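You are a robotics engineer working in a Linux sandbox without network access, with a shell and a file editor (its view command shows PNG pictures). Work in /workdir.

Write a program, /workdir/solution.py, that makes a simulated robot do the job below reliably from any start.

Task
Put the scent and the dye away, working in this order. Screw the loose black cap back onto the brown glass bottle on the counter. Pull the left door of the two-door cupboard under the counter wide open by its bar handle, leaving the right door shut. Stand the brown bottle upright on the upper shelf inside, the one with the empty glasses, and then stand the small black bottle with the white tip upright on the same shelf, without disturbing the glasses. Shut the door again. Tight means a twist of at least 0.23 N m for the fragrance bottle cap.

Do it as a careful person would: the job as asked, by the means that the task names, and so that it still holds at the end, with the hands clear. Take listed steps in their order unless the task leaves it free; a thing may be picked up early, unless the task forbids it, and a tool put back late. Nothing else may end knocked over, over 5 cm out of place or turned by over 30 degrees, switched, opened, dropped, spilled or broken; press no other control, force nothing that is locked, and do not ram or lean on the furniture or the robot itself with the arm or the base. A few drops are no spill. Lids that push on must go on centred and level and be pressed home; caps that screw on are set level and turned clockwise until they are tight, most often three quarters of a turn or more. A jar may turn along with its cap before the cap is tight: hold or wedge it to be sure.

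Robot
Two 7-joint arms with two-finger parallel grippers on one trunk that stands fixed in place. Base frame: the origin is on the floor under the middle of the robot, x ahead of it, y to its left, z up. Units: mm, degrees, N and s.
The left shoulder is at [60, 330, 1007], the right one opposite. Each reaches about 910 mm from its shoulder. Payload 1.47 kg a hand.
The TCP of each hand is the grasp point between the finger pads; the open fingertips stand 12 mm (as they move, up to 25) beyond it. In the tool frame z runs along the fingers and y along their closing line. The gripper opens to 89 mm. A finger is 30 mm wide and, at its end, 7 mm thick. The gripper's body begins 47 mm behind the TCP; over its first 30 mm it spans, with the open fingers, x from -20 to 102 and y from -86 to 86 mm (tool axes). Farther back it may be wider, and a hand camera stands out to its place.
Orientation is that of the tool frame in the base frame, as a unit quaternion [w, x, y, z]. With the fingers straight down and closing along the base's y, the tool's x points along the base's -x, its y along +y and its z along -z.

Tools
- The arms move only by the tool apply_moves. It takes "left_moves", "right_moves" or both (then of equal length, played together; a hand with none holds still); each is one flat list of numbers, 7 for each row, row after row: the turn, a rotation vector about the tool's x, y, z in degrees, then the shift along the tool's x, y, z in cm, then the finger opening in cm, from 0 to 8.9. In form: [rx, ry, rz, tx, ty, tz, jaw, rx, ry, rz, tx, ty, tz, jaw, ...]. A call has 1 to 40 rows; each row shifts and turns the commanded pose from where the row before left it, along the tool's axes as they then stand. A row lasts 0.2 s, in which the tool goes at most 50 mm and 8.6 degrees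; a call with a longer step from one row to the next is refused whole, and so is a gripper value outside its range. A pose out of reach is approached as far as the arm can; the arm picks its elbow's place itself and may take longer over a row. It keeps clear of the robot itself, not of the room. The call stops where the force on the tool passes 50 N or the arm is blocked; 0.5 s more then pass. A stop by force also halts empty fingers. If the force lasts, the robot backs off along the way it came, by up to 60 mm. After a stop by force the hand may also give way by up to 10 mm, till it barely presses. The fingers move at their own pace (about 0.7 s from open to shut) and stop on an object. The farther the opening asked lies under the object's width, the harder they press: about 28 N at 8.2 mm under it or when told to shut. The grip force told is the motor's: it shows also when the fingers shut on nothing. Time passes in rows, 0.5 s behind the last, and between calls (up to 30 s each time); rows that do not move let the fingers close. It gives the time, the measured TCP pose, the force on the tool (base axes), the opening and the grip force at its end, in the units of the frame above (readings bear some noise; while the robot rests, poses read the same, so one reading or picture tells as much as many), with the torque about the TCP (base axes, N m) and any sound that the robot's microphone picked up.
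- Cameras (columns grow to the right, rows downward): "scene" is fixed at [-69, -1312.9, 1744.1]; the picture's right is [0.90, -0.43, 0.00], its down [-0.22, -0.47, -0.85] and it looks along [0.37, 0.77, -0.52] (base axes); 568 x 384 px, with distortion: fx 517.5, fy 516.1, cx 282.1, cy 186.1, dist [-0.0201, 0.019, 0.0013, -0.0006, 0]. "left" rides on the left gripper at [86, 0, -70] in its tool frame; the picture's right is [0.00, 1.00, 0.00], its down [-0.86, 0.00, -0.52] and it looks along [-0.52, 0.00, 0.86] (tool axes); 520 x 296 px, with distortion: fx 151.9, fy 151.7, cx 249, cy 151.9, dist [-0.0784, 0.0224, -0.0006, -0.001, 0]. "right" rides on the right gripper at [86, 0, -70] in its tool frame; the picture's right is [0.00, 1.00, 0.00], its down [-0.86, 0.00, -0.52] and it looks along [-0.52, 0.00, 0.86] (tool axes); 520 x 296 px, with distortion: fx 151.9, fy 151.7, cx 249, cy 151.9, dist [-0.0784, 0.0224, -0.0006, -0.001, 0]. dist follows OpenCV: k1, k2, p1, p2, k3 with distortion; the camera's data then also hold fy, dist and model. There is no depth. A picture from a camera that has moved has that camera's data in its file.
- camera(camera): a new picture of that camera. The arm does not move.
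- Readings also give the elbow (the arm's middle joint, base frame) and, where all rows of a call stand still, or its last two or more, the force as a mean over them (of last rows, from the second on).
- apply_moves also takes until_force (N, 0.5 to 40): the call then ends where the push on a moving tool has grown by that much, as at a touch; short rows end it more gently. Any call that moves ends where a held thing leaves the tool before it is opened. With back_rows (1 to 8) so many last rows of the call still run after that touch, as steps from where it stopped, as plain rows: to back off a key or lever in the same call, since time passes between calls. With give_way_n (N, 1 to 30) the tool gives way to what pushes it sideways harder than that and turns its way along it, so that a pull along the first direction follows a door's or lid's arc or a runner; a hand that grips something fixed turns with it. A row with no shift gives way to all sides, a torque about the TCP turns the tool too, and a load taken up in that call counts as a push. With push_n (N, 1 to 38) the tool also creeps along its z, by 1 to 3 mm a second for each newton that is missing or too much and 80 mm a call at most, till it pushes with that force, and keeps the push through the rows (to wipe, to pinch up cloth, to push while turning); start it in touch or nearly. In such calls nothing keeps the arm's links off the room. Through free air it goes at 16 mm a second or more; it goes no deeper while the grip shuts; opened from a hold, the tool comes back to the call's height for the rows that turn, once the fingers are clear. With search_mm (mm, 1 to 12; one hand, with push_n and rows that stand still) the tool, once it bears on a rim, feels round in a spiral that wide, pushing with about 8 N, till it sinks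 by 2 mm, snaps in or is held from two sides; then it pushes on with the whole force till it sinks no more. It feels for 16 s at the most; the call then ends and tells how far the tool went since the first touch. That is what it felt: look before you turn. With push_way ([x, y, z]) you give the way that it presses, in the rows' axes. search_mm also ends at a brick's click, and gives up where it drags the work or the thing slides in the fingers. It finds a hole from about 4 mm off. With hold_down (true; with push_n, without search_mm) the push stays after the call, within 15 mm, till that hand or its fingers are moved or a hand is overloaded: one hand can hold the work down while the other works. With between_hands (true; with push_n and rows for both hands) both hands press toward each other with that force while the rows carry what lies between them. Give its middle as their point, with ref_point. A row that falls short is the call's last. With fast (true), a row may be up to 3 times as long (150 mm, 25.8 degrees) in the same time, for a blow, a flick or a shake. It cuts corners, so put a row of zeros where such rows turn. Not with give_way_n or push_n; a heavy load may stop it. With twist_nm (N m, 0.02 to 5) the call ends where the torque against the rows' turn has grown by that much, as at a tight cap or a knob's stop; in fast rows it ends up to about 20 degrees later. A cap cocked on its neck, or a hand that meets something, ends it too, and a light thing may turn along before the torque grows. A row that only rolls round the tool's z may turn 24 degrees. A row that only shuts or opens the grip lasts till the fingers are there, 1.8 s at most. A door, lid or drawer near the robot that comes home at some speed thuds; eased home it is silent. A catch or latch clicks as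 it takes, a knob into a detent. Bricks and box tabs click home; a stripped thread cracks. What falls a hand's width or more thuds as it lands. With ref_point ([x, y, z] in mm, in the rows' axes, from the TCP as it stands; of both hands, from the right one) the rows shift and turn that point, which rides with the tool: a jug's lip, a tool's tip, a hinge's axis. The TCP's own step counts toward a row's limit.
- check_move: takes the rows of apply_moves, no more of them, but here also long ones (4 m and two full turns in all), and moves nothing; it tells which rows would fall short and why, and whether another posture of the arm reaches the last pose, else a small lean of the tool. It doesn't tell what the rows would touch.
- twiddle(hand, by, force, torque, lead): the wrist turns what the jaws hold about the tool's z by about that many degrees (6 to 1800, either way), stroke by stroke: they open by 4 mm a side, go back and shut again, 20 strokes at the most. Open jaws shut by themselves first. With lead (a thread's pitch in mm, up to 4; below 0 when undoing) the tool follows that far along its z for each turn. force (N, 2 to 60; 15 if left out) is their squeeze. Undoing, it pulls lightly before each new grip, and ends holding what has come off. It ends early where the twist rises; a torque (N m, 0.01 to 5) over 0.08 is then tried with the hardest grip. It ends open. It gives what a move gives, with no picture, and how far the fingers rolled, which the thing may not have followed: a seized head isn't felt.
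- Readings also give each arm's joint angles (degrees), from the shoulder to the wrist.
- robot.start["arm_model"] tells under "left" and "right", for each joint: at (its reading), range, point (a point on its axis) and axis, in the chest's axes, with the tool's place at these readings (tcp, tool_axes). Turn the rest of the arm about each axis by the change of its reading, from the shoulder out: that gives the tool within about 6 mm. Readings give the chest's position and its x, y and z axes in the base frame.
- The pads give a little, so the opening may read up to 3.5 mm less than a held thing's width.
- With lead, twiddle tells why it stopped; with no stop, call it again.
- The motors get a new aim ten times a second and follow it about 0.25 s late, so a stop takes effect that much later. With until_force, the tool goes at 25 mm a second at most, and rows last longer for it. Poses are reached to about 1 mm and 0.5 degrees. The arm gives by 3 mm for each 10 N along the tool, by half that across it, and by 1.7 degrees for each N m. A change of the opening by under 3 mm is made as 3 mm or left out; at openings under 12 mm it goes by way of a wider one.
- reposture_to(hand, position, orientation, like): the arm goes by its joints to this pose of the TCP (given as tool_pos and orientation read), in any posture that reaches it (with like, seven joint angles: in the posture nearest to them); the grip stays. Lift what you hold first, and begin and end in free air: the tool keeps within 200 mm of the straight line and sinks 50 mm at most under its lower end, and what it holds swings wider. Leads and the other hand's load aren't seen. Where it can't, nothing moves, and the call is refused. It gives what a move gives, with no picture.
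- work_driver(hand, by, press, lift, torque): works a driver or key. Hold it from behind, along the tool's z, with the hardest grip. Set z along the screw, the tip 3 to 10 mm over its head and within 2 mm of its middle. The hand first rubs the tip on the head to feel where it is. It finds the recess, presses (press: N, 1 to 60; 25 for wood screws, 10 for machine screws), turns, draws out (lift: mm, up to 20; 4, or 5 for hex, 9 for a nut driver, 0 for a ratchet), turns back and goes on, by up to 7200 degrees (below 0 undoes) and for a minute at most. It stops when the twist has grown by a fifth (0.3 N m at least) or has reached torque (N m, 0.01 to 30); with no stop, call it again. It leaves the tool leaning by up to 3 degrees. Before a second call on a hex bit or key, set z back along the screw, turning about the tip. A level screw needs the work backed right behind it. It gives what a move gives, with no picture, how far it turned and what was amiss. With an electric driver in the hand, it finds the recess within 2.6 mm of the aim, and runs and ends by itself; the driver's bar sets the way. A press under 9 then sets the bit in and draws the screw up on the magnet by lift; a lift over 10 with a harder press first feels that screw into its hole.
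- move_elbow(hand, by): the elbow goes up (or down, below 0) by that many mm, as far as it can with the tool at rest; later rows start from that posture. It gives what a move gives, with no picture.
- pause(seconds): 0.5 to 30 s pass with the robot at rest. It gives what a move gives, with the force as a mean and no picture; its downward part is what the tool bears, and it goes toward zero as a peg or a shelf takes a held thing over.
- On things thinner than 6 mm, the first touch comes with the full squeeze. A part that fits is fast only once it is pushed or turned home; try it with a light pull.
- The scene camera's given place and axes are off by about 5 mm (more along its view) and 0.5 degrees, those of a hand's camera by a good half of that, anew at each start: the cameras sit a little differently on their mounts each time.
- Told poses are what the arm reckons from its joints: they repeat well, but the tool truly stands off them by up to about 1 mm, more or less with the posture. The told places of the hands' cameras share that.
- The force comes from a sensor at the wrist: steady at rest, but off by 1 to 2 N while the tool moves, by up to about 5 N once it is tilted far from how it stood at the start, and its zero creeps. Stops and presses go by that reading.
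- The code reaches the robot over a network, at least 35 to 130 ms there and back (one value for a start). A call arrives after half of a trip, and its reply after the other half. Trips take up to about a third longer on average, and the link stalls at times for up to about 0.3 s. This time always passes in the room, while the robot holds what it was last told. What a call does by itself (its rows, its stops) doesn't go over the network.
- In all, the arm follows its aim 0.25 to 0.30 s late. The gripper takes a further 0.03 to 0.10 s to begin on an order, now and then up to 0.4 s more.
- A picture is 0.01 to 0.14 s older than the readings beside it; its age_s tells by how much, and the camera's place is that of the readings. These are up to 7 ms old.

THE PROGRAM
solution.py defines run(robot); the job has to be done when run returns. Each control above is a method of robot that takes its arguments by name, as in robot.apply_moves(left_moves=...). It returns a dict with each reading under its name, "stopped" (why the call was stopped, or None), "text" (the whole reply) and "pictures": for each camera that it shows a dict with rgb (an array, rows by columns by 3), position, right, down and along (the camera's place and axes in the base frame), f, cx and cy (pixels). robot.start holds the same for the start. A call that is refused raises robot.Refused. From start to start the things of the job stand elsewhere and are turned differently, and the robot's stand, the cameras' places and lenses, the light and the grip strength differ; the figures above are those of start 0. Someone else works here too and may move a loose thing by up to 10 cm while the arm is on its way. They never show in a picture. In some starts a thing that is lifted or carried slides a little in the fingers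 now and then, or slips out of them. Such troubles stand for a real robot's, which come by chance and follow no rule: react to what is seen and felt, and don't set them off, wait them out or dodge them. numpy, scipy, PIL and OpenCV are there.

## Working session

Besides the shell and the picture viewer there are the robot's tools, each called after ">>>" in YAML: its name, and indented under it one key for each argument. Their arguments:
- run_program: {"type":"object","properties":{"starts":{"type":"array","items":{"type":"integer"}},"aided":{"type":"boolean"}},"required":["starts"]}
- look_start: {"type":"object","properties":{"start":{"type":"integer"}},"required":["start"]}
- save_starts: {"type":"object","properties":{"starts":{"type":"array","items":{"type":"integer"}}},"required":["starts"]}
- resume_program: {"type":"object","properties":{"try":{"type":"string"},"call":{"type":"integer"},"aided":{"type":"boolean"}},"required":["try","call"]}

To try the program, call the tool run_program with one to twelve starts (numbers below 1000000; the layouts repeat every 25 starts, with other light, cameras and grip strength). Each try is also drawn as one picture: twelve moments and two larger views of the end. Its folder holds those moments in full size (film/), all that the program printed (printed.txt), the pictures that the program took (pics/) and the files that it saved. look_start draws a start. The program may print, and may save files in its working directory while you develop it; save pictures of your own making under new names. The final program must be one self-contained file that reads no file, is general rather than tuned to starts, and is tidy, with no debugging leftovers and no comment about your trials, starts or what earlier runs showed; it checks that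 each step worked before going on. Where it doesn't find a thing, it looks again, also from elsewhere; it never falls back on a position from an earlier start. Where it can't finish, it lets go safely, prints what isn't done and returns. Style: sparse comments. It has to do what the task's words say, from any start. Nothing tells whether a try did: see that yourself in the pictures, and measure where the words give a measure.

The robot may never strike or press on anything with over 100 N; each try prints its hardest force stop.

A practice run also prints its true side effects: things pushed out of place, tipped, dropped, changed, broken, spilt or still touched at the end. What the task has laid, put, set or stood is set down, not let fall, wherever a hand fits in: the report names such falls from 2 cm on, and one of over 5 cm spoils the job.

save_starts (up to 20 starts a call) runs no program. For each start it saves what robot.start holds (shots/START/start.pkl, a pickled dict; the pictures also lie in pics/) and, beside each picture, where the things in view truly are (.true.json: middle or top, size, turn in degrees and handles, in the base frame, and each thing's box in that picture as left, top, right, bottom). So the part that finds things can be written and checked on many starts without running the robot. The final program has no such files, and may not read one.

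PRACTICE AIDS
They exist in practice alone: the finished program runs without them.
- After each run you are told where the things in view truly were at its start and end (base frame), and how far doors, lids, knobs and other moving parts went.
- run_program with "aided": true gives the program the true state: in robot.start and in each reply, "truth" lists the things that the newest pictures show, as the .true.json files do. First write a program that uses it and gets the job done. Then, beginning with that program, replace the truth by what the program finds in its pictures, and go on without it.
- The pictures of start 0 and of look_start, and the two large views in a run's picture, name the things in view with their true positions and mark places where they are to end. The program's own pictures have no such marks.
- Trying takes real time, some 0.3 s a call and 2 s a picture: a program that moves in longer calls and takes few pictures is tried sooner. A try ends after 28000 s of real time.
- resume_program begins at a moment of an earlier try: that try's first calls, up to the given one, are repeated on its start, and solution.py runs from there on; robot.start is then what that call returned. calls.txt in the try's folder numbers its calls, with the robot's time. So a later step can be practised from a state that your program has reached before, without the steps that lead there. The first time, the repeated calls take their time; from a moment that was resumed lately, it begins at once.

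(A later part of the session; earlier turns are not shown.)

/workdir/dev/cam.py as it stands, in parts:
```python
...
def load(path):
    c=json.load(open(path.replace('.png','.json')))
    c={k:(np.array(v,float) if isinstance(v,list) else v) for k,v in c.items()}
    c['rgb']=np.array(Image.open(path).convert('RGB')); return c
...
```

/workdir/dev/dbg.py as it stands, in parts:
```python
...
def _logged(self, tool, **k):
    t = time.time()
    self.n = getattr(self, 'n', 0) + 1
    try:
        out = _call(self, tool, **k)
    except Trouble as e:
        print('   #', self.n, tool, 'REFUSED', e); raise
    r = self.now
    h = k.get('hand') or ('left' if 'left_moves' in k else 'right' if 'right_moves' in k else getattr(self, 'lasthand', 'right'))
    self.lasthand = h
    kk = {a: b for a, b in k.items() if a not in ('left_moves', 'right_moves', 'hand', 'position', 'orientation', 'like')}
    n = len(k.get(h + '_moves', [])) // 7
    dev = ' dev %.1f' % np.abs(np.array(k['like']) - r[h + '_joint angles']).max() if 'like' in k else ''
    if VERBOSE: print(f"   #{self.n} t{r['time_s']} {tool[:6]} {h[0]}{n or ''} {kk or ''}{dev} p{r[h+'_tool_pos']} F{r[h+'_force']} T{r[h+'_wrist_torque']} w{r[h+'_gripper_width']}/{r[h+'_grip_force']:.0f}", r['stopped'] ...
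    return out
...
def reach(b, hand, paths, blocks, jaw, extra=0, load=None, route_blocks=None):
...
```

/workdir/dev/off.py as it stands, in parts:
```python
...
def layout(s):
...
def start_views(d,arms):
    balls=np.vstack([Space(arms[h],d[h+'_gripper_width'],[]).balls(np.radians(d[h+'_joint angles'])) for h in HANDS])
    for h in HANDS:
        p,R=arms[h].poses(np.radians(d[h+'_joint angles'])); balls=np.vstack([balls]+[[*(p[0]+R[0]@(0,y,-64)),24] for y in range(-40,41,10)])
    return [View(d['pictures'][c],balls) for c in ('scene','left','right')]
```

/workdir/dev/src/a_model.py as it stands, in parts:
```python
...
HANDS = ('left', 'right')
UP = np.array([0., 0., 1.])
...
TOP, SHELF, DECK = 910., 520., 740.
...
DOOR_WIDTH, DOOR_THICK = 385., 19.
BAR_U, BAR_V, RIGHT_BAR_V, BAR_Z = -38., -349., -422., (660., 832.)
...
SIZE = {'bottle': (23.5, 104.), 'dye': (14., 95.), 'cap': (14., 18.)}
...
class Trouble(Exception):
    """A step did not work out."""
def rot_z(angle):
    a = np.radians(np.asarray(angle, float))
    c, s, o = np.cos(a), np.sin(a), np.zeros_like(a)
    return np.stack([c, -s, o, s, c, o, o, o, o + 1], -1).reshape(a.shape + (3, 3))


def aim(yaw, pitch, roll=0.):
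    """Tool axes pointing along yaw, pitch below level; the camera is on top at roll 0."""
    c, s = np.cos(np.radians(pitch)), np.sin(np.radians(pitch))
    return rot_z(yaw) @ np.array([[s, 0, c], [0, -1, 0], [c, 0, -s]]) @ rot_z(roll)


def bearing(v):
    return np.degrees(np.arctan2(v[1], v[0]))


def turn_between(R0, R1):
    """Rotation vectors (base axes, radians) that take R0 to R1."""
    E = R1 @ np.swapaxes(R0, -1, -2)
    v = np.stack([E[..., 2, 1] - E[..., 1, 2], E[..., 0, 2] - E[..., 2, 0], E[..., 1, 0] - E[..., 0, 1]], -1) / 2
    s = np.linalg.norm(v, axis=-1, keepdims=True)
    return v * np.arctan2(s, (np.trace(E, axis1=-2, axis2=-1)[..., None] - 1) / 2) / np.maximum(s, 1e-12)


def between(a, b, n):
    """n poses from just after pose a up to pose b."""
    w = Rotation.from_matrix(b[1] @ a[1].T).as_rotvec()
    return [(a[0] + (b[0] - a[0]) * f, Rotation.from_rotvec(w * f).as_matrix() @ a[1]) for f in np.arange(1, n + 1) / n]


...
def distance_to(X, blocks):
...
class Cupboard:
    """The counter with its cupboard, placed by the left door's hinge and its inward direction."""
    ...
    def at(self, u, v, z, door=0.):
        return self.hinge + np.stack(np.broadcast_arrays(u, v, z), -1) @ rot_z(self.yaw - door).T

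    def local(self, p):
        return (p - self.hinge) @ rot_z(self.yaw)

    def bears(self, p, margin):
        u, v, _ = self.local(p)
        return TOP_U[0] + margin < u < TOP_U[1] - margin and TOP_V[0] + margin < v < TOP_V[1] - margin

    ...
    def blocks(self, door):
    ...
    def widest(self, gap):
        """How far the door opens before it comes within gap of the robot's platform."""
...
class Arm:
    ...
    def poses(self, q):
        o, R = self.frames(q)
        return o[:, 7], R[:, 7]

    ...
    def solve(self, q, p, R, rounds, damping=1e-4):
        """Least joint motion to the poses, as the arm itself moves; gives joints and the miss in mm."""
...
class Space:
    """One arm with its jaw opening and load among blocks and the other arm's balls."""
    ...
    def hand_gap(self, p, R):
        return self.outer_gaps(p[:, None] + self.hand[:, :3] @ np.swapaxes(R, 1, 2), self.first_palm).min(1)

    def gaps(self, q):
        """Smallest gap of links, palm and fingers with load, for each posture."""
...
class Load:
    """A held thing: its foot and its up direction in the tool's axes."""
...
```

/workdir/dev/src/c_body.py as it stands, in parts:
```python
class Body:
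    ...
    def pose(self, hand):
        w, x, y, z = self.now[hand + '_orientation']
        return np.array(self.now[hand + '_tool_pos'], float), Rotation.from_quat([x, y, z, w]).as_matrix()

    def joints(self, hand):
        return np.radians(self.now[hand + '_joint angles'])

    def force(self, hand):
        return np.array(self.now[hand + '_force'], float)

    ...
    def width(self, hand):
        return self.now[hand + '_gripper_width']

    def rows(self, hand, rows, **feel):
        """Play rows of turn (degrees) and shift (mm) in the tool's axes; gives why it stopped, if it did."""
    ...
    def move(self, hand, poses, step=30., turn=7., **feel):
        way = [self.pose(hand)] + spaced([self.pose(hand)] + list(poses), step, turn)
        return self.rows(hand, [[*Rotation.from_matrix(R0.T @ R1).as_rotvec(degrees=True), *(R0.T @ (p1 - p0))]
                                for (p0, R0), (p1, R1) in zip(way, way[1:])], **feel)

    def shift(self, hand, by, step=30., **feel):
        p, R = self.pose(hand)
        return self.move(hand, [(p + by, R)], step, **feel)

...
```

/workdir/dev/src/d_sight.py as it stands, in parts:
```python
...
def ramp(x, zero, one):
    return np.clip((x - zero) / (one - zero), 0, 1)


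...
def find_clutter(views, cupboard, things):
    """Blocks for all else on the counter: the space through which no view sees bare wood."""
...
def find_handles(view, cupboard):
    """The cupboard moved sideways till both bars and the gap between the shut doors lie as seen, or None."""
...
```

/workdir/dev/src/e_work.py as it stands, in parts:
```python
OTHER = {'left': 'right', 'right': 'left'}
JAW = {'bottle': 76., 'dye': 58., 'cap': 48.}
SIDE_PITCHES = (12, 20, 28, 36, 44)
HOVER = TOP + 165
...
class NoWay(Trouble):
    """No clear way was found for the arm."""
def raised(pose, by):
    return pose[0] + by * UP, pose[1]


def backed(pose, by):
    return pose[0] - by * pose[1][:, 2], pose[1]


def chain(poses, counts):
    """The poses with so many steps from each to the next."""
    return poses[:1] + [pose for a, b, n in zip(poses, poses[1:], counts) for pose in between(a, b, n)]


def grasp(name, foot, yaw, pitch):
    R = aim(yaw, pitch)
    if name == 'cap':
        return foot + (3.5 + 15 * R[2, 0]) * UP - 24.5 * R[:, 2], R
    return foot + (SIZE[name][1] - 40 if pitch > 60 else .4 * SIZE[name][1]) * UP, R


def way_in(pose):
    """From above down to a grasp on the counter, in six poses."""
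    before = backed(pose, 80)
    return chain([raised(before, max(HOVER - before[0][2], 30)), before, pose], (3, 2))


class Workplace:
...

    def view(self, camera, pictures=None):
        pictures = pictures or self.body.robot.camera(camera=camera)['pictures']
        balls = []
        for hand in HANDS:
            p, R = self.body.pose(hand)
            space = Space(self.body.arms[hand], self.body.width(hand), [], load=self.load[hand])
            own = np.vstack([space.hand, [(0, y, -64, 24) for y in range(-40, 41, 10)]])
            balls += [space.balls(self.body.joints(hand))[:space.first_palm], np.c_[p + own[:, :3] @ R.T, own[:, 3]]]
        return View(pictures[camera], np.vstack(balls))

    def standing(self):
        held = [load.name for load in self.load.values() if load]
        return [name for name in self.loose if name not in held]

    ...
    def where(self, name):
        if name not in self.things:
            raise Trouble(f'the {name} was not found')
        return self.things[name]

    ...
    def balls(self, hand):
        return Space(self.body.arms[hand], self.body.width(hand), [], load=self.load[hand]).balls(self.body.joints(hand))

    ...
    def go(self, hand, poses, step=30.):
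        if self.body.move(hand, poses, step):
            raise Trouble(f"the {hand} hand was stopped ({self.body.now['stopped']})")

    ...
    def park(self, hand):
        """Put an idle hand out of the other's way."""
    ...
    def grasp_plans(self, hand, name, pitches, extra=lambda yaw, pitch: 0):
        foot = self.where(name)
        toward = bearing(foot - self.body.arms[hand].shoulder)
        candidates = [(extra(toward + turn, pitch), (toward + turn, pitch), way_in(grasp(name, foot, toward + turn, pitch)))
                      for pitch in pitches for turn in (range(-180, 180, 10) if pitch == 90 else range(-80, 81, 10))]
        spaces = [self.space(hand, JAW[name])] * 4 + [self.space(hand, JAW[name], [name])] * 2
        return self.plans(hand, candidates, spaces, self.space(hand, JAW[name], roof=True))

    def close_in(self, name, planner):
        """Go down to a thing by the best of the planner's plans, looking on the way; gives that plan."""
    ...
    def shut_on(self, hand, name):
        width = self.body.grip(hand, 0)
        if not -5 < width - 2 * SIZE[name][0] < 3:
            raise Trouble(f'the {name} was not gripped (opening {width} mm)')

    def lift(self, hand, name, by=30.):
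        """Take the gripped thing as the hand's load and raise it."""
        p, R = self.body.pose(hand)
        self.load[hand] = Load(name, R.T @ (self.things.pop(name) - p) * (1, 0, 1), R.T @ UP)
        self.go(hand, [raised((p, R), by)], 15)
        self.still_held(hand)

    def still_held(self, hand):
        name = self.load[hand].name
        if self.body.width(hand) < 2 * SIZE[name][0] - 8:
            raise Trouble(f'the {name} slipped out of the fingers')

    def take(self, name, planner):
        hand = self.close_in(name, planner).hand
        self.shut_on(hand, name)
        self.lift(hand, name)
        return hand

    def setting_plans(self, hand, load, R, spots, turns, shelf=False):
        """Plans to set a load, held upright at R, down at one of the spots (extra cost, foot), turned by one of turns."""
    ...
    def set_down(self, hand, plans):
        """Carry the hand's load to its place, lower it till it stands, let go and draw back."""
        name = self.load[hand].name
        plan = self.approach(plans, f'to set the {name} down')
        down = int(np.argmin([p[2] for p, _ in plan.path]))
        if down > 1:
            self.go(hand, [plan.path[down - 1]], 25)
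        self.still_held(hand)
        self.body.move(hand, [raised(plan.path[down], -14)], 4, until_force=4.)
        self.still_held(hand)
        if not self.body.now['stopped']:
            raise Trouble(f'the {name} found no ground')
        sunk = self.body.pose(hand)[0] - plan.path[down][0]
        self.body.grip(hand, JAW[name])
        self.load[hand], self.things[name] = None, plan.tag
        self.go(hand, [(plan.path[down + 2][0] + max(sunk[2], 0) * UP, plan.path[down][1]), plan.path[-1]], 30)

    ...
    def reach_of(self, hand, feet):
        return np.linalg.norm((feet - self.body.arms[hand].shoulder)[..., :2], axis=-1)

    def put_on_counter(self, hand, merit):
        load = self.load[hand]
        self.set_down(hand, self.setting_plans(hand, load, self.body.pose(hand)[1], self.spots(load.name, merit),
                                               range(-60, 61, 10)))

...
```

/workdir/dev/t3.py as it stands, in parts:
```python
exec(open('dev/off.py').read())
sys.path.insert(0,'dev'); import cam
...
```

```bash
cd /workdir; cat > dev/src/f_job.py <<'E'


RIM, SEATED, CAP_GRIP = 100., 90., 115.  # above the bottle's foot: the cap's lower edge on the rim and in the neck; the TCP
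TWIST, STROKE, THREAD = .33, 70., 280.


def rolled(pose, by):
    return pose[0], pose[1] @ rot_z(by)


class Job(Workplace):
    """The steps of the task; each raises Trouble where it cannot be sure that it worked."""

    def __init__(self, robot):
        super().__init__(robot)
        self.screwer, self.handles_seen = None, False

    def centring_plans(self, hand, name):
        """Plans to grip a thing from above twice, the second time crosswise."""
        candidates = []
        for yaw in range(0, 360, 15):
            for turn in (-90, 90):
                pose = grasp(name, self.where(name), yaw, 90)
                last = rolled(pose, turn)
                candidates.append((0, turn, way_in(pose) + chain([pose, last, raised(last, HOVER - pose[0][2])], (6, 2))[1:]))
        spaces = [self.space(hand, JAW[name])] * 4 + [self.space(hand, JAW[name], [name])] * 10
        return self.plans(hand, candidates, spaces, self.space(hand, JAW[name], roof=True))

    def centre(self, hand, name):
        """Push a thing onto the tool's axis with two crosswise grips, which tells its place exactly; ends gripping."""
        plan = self.close_in(name, lambda: self.centring_plans(hand, name))
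        self.shut_on(hand, name)
        first = self.body.pose(hand)
        self.body.grip(hand, JAW[name])
        self.roll(hand, plan.tag)
        self.shut_on(hand, name)
        second = self.body.pose(hand)
        across = np.array([first[1][:2, 1], second[1][:2, 1]])
        self.things[name] = np.r_[np.linalg.solve(across, (across * [first[0][:2], second[0][:2]]).sum(1)), TOP]

    def roll(self, hand, by, pace=22., **feel):
        count = int(np.ceil(abs(by) / pace))
        stopped = self.body.rows(hand, [[0, 0, by / count, 0, 0, 0]] * count, **feel)
        if stopped and not feel:
            raise Trouble(f'the {hand} hand was stopped ({stopped})')
        return stopped

    def let_go_upward(self, hand, jaw, height):
        self.body.grip(hand, jaw)
        p, R = self.body.pose(hand)
        self.go(hand, [(np.r_[p[:2], height], R)])

    def arrange(self):
        """Bring bottle and cap to where the screwing hand can work on them from above."""
        hand = self.screwer
        helper, bottle, cap = OTHER[hand], self.where('bottle'), self.where('cap')

        def for_bottle(feet):
            near, far = self.reach_of(hand, feet), self.reach_of(helper, feet)
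            return (6 * ramp(near, 630, 680) + 3 * ramp(near, 480, 380) + 2.5 * ramp(far, 800, 870) + far / 1000
                    + np.linalg.norm(feet - bottle, axis=-1) / 800)

        def for_cap(feet):
            return 6 * ramp(self.reach_of(hand, feet), 640, 710) + np.linalg.norm(feet - cap, axis=-1) / 400

        self.park(helper)
        at_edge = not self.cupboard.bears(bottle, 30)
        if at_edge or for_bottle(bottle) > self.spots('bottle', for_bottle)[0][0] + 1.2 or not self.centring_plans(hand, 'bottle'):
            self.fetch('bottle', for_bottle)
        self.park(helper)
        if not self.centring_plans(hand, 'cap'):
            self.fetch('cap', for_cap)
        self.park(helper)

    def start_cap(self):
        """Set the cap level on the neck and turn it in as far as the loose bottle stays put."""
        hand = self.screwer = min(HANDS, key=lambda hand: self.reach_of(hand, self.where('cap')))
        self.arrange()
        self.centre(hand, 'bottle')
        self.let_go_upward(hand, JAW['bottle'], HOVER)
        foot = self.things['bottle']
        self.centre(hand, 'cap')
        held = self.body.pose(hand)[1].T @ (self.things['cap'] - self.body.pose(hand)[0])
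        self.lift(hand, 'cap', RIM + 30)
        self.things['bottle'] = foot

        def on_neck(R, height):
            return foot + height * UP - R @ held, R

        candidates = [(0, None, [on_neck(aim(yaw, 90), RIM + 30)] + [on_neck(aim(yaw - turn, 90), SEATED)
                                                                     for turn in np.linspace(0, THREAD, 11)])
                      for yaw in range(0, 360, 15)]
        spaces = [self.space(hand, 28, ['bottle'])] * 12
        R = self.approach(self.plans(hand, candidates, spaces, self.space(hand, 28, load=self.load[hand])), 'to the neck').path[0][1]
        self.look(hand, 'bottle')
        if np.linalg.norm(self.things['bottle'] - foot) > 9:
            raise Trouble('the bottle has been moved')
        self.things['bottle'] = foot
        for _ in range(3):
            if np.linalg.norm(self.body.pose(hand)[0] - on_neck(R, RIM + 5)[0]) > .35:
                self.go(hand, [on_neck(R, RIM + 5)], 15)
        self.still_held(hand)
        touched = self.body.shift(hand, -21 * UP, 3, until_force=4.)
        height = (self.body.pose(hand)[0] + R @ held - foot)[2]
        if not touched or height > SEATED + 2.5:
            self.go(hand, [on_neck(R, RIM + 30)])
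            raise Trouble('the cap did not sink onto the neck')
        self.roll(hand, THREAD, 14, push_n=9.)
        self.load[hand] = None
        self.loose.remove('cap')
        self.things['bottle'] = np.r_[self.body.pose(hand)[0][:2], TOP]
        self.let_go_upward(hand, JAW['cap'], HOVER + 10)

    def holding_plans(self, hand, foot, other, grips):
        """Plans to hold the bottle at foot from the side, under the other hand."""
        candidates = []
        for yaw, pitch, height in grips:
            pose = foot + height * UP, aim(yaw, pitch)
            candidates.append((0, (yaw, pitch, height), chain([raised(backed(pose, 170), 110), backed(pose, 110), pose], (3, 3))))
        spaces = [self.space(hand, JAW['bottle'], ['bottle'], other=other)] * 7
        return self.plans(hand, candidates, spaces, self.space(hand, JAW['bottle'], roof=True, other=other))

    def meeting(self, foot, load=None):
        """A grip for the helping hand on the bottle at foot, and plans for the screwing hand's strokes beside it."""
        hand, helper = self.screwer, OTHER[self.screwer]
        arm, top = self.body.arms[hand], foot + CAP_GRIP * UP
        bare = Space(arm, 0, [])
        over = arm.solve(self.body.joints(hand), top, self.body.pose(hand)[1], 10)[0]
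        toward = bearing(foot - self.body.arms[helper].shoulder)
        grips = [(toward + turn, pitch, height) for turn in range(-70, 71, 10) for pitch in (3, 8, 13, 18) for height in (32, 42)]
        tried = set()
        for hold in self.holding_plans(helper, foot, bare.balls(over)[:bare.first_palm], grips):
            if hold.tag not in tried and len(tried) < 8:
                tried.add(hold.tag)
                other = Space(self.body.arms[helper], JAW['bottle'], []).balls(hold.joints[-1])
                candidates = [(0, None, [(top + 50 * UP * (not load), aim(yaw, 90))] +
                               [(top, aim(yaw - turn, 90)) for turn in np.linspace(0, STROKE, 6)])
                              for yaw in hold.tag[0] + STROKE / 2 + np.arange(-30, 31, 15)]
                strokes = self.plans(hand, candidates, [self.space(hand, 38, ['bottle'], other=other)] * 7,
                                     self.space(hand, JAW['cap'], load=load))
                if strokes:
                    return hold.tag, strokes
        return None, []

    def tighten_cap(self):
        """Hold the bottle with the other hand and turn the cap tight; out of that hand's reach, bring it nearer."""
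        hand, helper = self.screwer, OTHER[self.screwer]
        foot = home = self.where('bottle')
        grip, strokes = self.meeting(foot)
        if grip:
            self.body.jaw[hand] = 38.
            self.go(hand, self.approach(strokes, 'to the cap').path[1:2])
        else:
            self.lift_by_cap(hand)
            shoulder = self.body.arms[helper].shoulder
            for distance in (840, 790, 720, 640):
                foot = np.r_[(shoulder + (home - shoulder) * min(distance / self.reach_of(helper, home), 1))[:2], TOP + 30]
                grip, strokes = self.meeting(foot, self.load[hand])
                if grip:
                    break
            self.approach(strokes, 'to the other hand')
        self.body.jaw[helper] = JAW['bottle']
        hold = self.approach(self.holding_plans(helper, foot, self.balls(hand), [grip]), 'to hold the bottle')
        self.go(helper, hold.path[3::3], 25)
        self.shut_on(helper, 'bottle')
        try:
            self.turn_tight(hand)
        finally:
            self.body.grip(helper, JAW['bottle'])
            self.go(helper, hold.path[3::-3])
            if self.load[hand]:
                self.put_on_counter(hand, lambda feet: np.linalg.norm(feet - home, axis=-1) / 100)
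            else:
                self.let_go_upward(hand, 38, HOVER + 10)

    def lift_by_cap(self, hand):
        top = self.where('bottle') + CAP_GRIP * UP
        candidates = [(0, None, chain([(top + 55 * UP, aim(yaw, 90)), (top, aim(yaw, 90))], (1,))) for yaw in range(0, 360, 15)]
        self.body.jaw[hand] = JAW['cap']
        space = self.space(hand, JAW['cap'], ['bottle'])
        self.go(hand, self.approach(self.plans(hand, candidates, [space] * 2, space), 'to the cap').path[1:])
        self.shut_on(hand, 'cap')
        self.lift(hand, 'bottle')

    def turn_tight(self, hand):
        """Turn stroke by stroke till the twist is there; ends gripping the cap."""
        for _ in range(8):
            self.shut_on(hand, 'cap')
            start = self.body.pose(hand)[1]
            stopped = self.roll(hand, STROKE, 5, twist_nm=TWIST)
            if stopped and 'torque' in stopped:
                return
            self.body.grip(hand, 38)
            self.roll(hand, np.degrees(turn_between(self.body.pose(hand)[1], start) @ start[:, 2]))
        self.shut_on(hand, 'cap')
        raise Trouble('the cap does not get tight')

    def bar_pose(self, door, hold):
        z, skew, follow, shut_pitch, open_pitch, roll = hold
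        R = aim(self.cupboard.yaw + skew - follow * door, shut_pitch + (open_pitch - shut_pitch) * ramp(door, 5, 45), roll)
        return self.cupboard.at(BAR_U, BAR_V, z, door) - 6 * R[:, 2], R

    def door_plans(self, hand, end):
        """Plans to take the door by its bar from where it stands to the angle end."""
        holds = [(819, skew, 1, first, last, roll) for skew in (-10, 0, 10) for first in (30, 42)
                 for last in (45, 60, 75, 88) for roll in (0, 180)]
        holds += [(765, skew, follow, first, last, roll) for skew in (-30, -15, 0, 15, 30) for follow in (.3, .6, 1)
                  for first, last in ((20, 20), (40, 40), (40, 52)) for roll in (0, 180)]
        angles = np.linspace(self.door, end, 10)
        candidates = []
        for hold in holds:
            arc = [self.bar_pose(angle, hold) for angle in angles]
            candidates.append((0, hold, between(backed(arc[0], 165), arc[0], 3) + arc[1:] + between(arc[-1], backed(arc[-1], 110), 2)))
        spaces = [self.space(hand, BAR_JAW, door=angle) for angle in (self.door, self.door, *angles, end, end)]
        return self.plans(hand, candidates, spaces, self.space(hand, BAR_JAW, roof=True))

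    def swing(self, goal, enough):
        """Take the door to the goal angle, in several grips where one does not reach."""
        for _ in range(5):
            if abs(self.door - goal) <= enough:
                return
            hands = sorted(HANDS, key=lambda hand: self.reach_of(hand, self.cupboard.at(BAR_U, BAR_V, 0, min(self.door, goal))))
            plans = []
            for share in (1, .93, .75, .55, .35):
                for hand in hands:
                    if not plans:
                        self.park(OTHER[hand])
                        end = self.door + (goal - self.door) * share
                        plans = self.door_plans(hand, end)
            if plans:
                self.body.jaw[plans[0].hand] = BAR_JAW
            plan = self.approach(plans, 'to the door')
            if self.handles_seen or self.see_handles(plan.hand):
                self.pull(plan.hand, plan.tag, end)
        raise Trouble('the door did not get there')

    def see_handles(self, hand):
        """Place the cupboard exactly by its handles; tells whether they were about where thought."""
        seen = find_handles(self.view(hand), self.cupboard)
        if seen is None:
            raise Trouble('the handles were not seen')
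        shift, self.cupboard = np.linalg.norm(seen.hinge - self.cupboard.hinge), seen
        self.handles_seen = shift < 12
        return self.handles_seen

    def door_at(self, hand):
        p, R = self.body.pose(hand)
        return (bearing((BAR_U, BAR_V)) - bearing(self.cupboard.local(p + 6 * R[:, 2])) + 90) % 360 - 90

    def pull(self, hand, hold, end):
        """Grip the bar and take it round the hinge, whose place is mended by the pull felt along the door."""
        self.go(hand, [backed(self.bar_pose(self.door, hold), 110), self.bar_pose(self.door, hold)], 25)
        rest = self.body.force(hand)
        self.body.grip(hand, 0)
        for angle in np.linspace(self.door, max(end, 4), int(abs(end - self.door) / 15) + 2)[1:]:
            if not 7 < self.body.width(hand) < 17:
                raise Trouble('the bar is not in the fingers')
            outward = self.cupboard.at(BAR_U, BAR_V, 0, self.door) - self.cupboard.hinge
            outward /= np.linalg.norm(outward)
            self.cupboard.hinge += outward * .13 * ((self.body.force(hand) - rest) @ outward)
            try:
                self.go(hand, [self.bar_pose(a, hold) for a in np.linspace(self.door, angle, 6)[1:]])
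            finally:
                self.door = self.door_at(hand)
        if end == 0:
            closed = self.body.move(hand, [self.bar_pose(a, hold) for a in (2, 0, -2.5)], 4, until_force=10.)
            self.door = self.door_at(hand)
            if closed and self.door < 1.3:
                self.door = 0.
        self.body.grip(hand, BAR_JAW)
        self.go(hand, [backed(self.body.pose(hand), 110)])

    def open_door(self):
        if not self.handles_seen:
            self.cupboard = find_cupboard(self.views) or self.cupboard
        self.swing(min(self.cupboard.widest(8), 88), 7)

    def shut_door(self):
        self.swing(0, 0)

    def shelving_plans(self, hand, load, R):
        sides = (-140, -180, -220, -260, -300)
        spots = [(.3 * (load.name == 'bottle') * (2 - abs(i - 2)) + (u < 90) * .2, self.cupboard.at(u, v, SHELF))
                 for i, v in enumerate(sides) for u in (80, 115)]
        return self.setting_plans(hand, load, R, spots, self.cupboard.yaw - bearing(R[:, 2]) + np.arange(-45, 46, 9), True)

    def stow(self, name):
        """Stand a thing on the upper shelf."""
        costs = {}
        for hand in sorted(HANDS, key=lambda hand: self.reach_of(hand, self.cupboard.at(0, -DOOR_WIDTH, 0))):
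            if not costs:
                self.park(OTHER[hand])
                for pitch in SIDE_PITCHES:
                    p, R = grasp(name, np.zeros(3), 0, pitch)
                    plans = self.shelving_plans(hand, Load(name, -R.T @ p, R.T @ UP), R)
                    if plans:
                        costs[pitch], shelver = plans[0].cost, hand
        if not costs:
            raise NoWay('no way was found onto the shelf')

        def planner():
            return self.grasp_plans(shelver, name, costs, lambda yaw, pitch: costs[pitch])

        if not planner():
            self.fetch(name, lambda feet: np.abs(self.reach_of(shelver, feet) - 680) / 60)
            self.park(OTHER[shelver])
        self.take(name, planner)
        self.set_down(shelver, self.shelving_plans(shelver, self.load[shelver], self.body.pose(shelver)[1]))
        self.loose.remove(name)
E
cat >> dev/src/f_job.py <<'E'

    def withdraw(self, hand):
        """Open an empty hand and draw it back into free air."""
        if self.body.jaw[hand] < 30:
            self.body.grip(hand, min(self.body.width(hand) + 25, 89))
        space, pose = self.space(hand, self.body.jaw[hand], list(self.things)), self.body.pose(hand)
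        if self.space(hand, self.body.jaw[hand], roof=True).gaps(self.body.joints(hand)).min() < 15:
            back, level = backed(pose, 75), pose[1][:, 2] * (1, 1, 0)
            ends = [raised(back, max(HOVER - back[0][2], 20)), (back[0] - 170 * level, back[1]), backed(pose, 120)]
            end = max(ends, key=lambda end: space.hand_gap(*map(np.array, zip(*between(back, end, 6)))).min() + end[0][2] / 20)
            self.go(hand, [back, end], 20)

    def clear_hands(self):
        """Put down what the hands hold and draw them back."""
        for hand in sorted(HANDS, key=lambda hand: self.load[hand] is not None):
            if self.load[hand] and self.body.width(hand) > 18:
                self.put_on_counter(hand, lambda feet: np.linalg.norm(feet - self.body.pose(hand)[0], axis=-1) / 200
                                    + 6 * ramp(self.reach_of(hand, feet), 650, 720))
            self.load[hand] = None
            self.withdraw(hand)

    def recover(self):
        self.clear_hands()
        self.survey()


def run(robot):
    job = Job(robot)
    steps = [('finding the things', lambda: job.survey(robot.start['pictures'])),
             ('setting the cap on', job.start_cap), ('tightening the cap', job.tighten_cap),
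             ('opening the door', job.open_door), ('shelving the brown bottle', lambda: job.stow('bottle')),
             ('shelving the dye', lambda: job.stow('dye')), ('shutting the door', job.shut_door)]
    for number, (_, step) in enumerate(steps):
        for tries_left in (3, 2, 1, 0):
            if job.attempt(step):
                break
            if not tries_left or not job.cupboard:
                if job.cupboard:
                    job.attempt(job.clear_hands)
                print('Not done: ' + ', '.join(name for name, _ in steps[number:]) + '.')
                return
            job.attempt(job.recover)
    print('Done.')
E
python3 - <<'E'
p='/workdir/dev/src/e_work.py'; s=open(p).read()
s=s.replace("SIDE_PITCHES =","BAR_JAW = 42.\nSIDE_PITCHES =")
s=s.replace("""        name = self.load[hand].name
        if self.body.width(hand) < 2 * SIZE[name][0] - 8:
            raise Trouble(f'the {name} slipped out of the fingers')""","""        if self.body.width(hand) < 18:
            raise Trouble(f'the {self.load[hand].name} slipped out of the fingers')""")
s=s.replace("aim_","purpose")
s=s.replace("        self.body.grip(hand, JAW[name])\n        self.load[hand], self.things[name] = None, plan.tag","        self.body.grip(hand, JAW[name])\n        self.load[hand], self.things[name] = None, plan.tag")
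open(p,'w').write(s)
E
cat > dev/mock.py <<'E'
exec(open('dev/off.py').read())
import types, traceback, os
class Refused(Exception): pass
class Mock:
    """kinematic stand-in: least-norm arms, things attach to shut fingers"""
    Refused=Refused
    def __init__(s,start,jitter=0):
        s.d,s.cup,s.th,s.arms=layout(start); s.start=s.d
        rng=np.random.default_rng(start+1000*jitter)
        if jitter:
            for n in s.th:
                for k in range(50):
                    f=s.th[n]+np.r_[rng.uniform(-1,1,2)*80,0]
                    if s.cup.bears(f,22) and all(np.linalg.norm(f-g)>62 for m,g in s.th.items() if m!=n) and s.cup.local(f)[0]<340: s.th[n]=f; break
        s.q={h:np.radians(s.d[h+'_joint angles']) for h in HANDS}; s.w={h:89. for h in HANDS}; s.held={h:None for h in HANDS}
        s.t=0; s.n=0; s.door=0; s.pics=0; s.notes=[]; s.capped=False; s.rep=0; s.maxdoor=0; s.gap=(99,0); s.lean=0
    def reply(s,stopped=None):
        r={'stopped':stopped,'text':'','time_s':round(s.t,1)}; s.n+=1
        for h in HANDS:
            (p,),(R,)=s.arms[h].poses(s.q[h]); x,y,z,w=Rotation.from_matrix(R).as_quat()
            r.update({h+'_tool_pos':p.round(1).tolist(),h+'_orientation':[w,x,y,z],h+'_joint angles':np.degrees(s.q[h]).round(1).tolist(),h+'_gripper_width':s.w[h],h+'_force':[0,0,0],h+'_wrist_torque':[0,0,0],h+'_grip_force':0})
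        return r
    def carry(s,h):
        (p,),(R,)=s.arms[h].poses(s.q[h])
        g=Space(s.arms[h],s.w[h],s.cup.blocks(s.door),Space(s.arms[OTHER[h]],s.w[OTHER[h]],[]).balls(s.q[OTHER[h]])).gaps(s.q[h])[0]
        s.gap=min(s.gap,(round(float(g[:2].min()),1),s.n,int(g[:2].argmin())))
        if s.held[h] and s.held[h][0]=='bar':
            s.door=(bearing((BAR_U, BAR_V)) - bearing(s.cup.local(p + 6 * R[:, 2])) + 90) % 360 - 90; s.maxdoor=max(s.maxdoor,s.door)
        elif s.held[h]:
            s.th[s.held[h][0]]=p+R@s.held[h][1]; s.lean=max(s.lean,np.degrees(np.arccos(min(1,(R@s.held[h][2])[2]))))
    def apply_moves(s,left_moves=None,right_moves=None,until_force=None,twist_nm=None,push_n=None):
        h='left' if left_moves else 'right'; rows=np.reshape(left_moves or right_moves,(-1,7)); a=s.arms[h]
        (p,),(R,)=a.poses(s.q[h]); s.t+=.6; stop=None
        for r in rows:
            roll=not r[[0,1,3,4,5]].any()
            assert np.linalg.norm(r[3:6])<=5 and np.linalg.norm(r[:3])<=(24 if roll else 8.6) and 0<=r[6]<=8.9,r
            p=p+R@r[3:6]*10; R=R@Rotation.from_rotvec(r[:3],degrees=True).as_matrix(); s.t+=.2
            q,miss=a.solve(s.q[h],p,R,6); s.q[h]=q[0]
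            if miss[0]>3: s.notes.append(f'short{s.n}')
            if r[6]==0 and not s.held[h] and s.w[h]>0:
                s.t+=.5; s.w[h]=0
                for n,f in s.th.items():
                    if np.linalg.norm((p+24*R[:,2]*(n=='cap')-f)[:2])<14 and -5<p[2]-f[2]<125:
                        s.w[h]=28. if p[2]-f[2]>105 else 2*SIZE[n][0]-1; s.held[h]=(n,R.T@(f-p),R.T@UP)
                if np.linalg.norm((p+6*R[:,2]-s.cup.at(BAR_U,BAR_V,0,s.door))[:2])<10 and p[2]<840: s.w[h]=11.6; s.held[h]=('bar',)
            elif r[6]>0: s.held[h]=None; s.w[h]=r[6]*10
            s.carry(h)
            if until_force and s.held[h]:
                n=s.held[h][0]
                if n=='bar': hit=s.door<.3
                else:
                    f=s.th[n]; hit=f[2]<(SHELF if f[2]<700 else TOP+90 if n=='cap' and np.linalg.norm((f-s.th['bottle'])[:2])<8 else TOP)+1
                if hit: stop='force'; break
        if push_n: s.th.pop('cap'); s.held[h]=None; s.capped=True
        if twist_nm: stop='torque'
        return s.reply(stop)
    def reposture_to(s,hand,position,orientation,like):
        s.q[hand]=np.radians(like); s.t+=1.1; s.rep+=1; s.carry(hand); return s.reply()
    def pause(s,seconds): s.t+=seconds; return s.reply()
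def survey(self,pictures=None):
    m=self.body.robot
    if not self.cupboard:
        V=start_views(m.d,m.arms); self.cupboard=Cupboard(*m.cup.hinge[:2],m.cup.yaw)
        self.clutter=[b for b in find_clutter(V,m.cup,layout(m.s)[2]) if distance_to(np.array(list(m.th.values()))+5*UP,[b]).min()>25]
    self.things.update({n:m.th[n].copy() for n in self.standing()})
def look(self,hand,wanted): self.body.robot.pics+=1; return True
def see(self,hand): self.body.robot.pics+=1; self.handles_seen=True; return True
Job.survey,Job.look,Job.see_handles=survey,look,see
find_cupboard=lambda v:None
_att=Job.attempt; _app=Job.approach; _fetch=Job.fetch
def attempt(self,action,*a):
    m=self.body.robot; t=m.t; r=_att(self,action,*a); m.notes.append(f'[{m.t-t:.0f}]'); return r
def approach(self,plans,purpose):
    m=self.body.robot; t=m.t; p=_app(self,plans,purpose)
    if VERB: print(f'   {p.hand} {purpose} n{len(plans)} cost {p.cost:.1f} straight {p.straight} dt {m.t-t:.0f} tag {np.round(p.tag) if p.tag is not None else ""} q {np.degrees(p.joints[0]).round()} #{m.n}')
    if p.cost>4: m.notes.append(f'{purpose}:{p.cost:.1f}')
    return p
def fetch(self,name,merit):
    h=_fetch(self,name,merit); self.body.robot.notes.append(f'fetch-{name}-{h[0]}'); return h
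Job.attempt,Job.approach,Job.fetch=attempt,approach,fetch
VERB=os.environ.get('V'); JIT=int(os.environ.get('J',0))
for st in map(int,sys.argv[1:]):
    m=Mock(st,JIT); m.s=st; t=time.time()
    import io,contextlib
    buf=io.StringIO()
    try:
        with contextlib.redirect_stdout(sys.stdout if VERB else buf): run(m)
    except Exception: traceback.print_exc()
    print(st,buf.getvalue().replace('\n',' '),f'sim {m.t:.0f} calls {m.n} rep {m.rep} pics {m.pics} door {m.maxdoor:.0f} gap {m.gap} lean {m.lean:.0f} cpu {time.time()-t:.0f}',*m.notes[:22],flush=True)
E
export OMP_NUM_THREADS=1 OPENBLAS_NUM_THREADS=1; V=1 python3 dev/mock.py 4
```

```text
   left to park the left hand n363 cost 0.2 straight True dt 2 tag  q [  37.  -36.  -22.   97.  -14.  117. -128.] #1
   right to the bottle n266 cost 1.6 straight True dt 2 tag 90 q [  43.   37.  -38.   51.   22.   97. -106.] #2
   right to the cap n258 cost 1.4 straight True dt 1 tag 90 q [ 39.  42. -50.  50.  31.  99. -43.] #10
   right to the neck n75 cost 0.8 straight True dt 5 tag  q [  47.   36.  -41.   57.   23.   94. -107.] #17
   right to the cap n29 cost 1.7 straight True dt 4 tag  q [ 55.  46. -68.  53.  43. 102.  47.] #23
   left to hold the bottle n21 cost 2.0 straight True dt 3 tag [-76.  13.  42.] q [  46.    4.  -42.  117.   90.   69. -118.] #25
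   left to park the left hand n388 cost 0.4 straight True dt 3 tag  q [  38.  -36.  -22.   96.  -15.  117. -117.] #34
   right to the door n104 cost 2.2 straight False dt 25 tag [819   0   1  30  88 180] q [  70.  -10.  -29.  157. -117.   44.  -36.] #44
   right to the bottle n368 cost 3.0 straight True dt 4 tag [-36.  44.] q [ 86.  17. -49.  97. -36.  64.  90.] #55
   right to set the bottle down n83 cost 1.8 straight False dt 20 tag [688.  89. 520.] q [ 30.  70.  13. 121.  16. -60. -13.] #69
   right to the dye n297 cost 3.3 straight False dt 14 tag [42. 44.] q [ 17.  20.  15.  95.  12.  21. -22.] #78
   right to set the dye down n152 cost 2.6 straight False dt 18 tag [688. -71. 520.] q [ 38.  72.  15. 120.  46. -64.  -3.] #89
Trouble: no way was found to the door.
   right to the door n139 cost 2.0 straight False dt 16 tag [819   0   1  42  88 180] q [ 71.  31.   5.  80.  -4.  71. -15.] #101
Done.
4  sim 225 calls 112 rep 16 pics 8 door 88 gap (-13.6, 93, 0) lean 7 cpu 188 [0] [38] [22] [43] [37] [45] [0] [6] [33]
```

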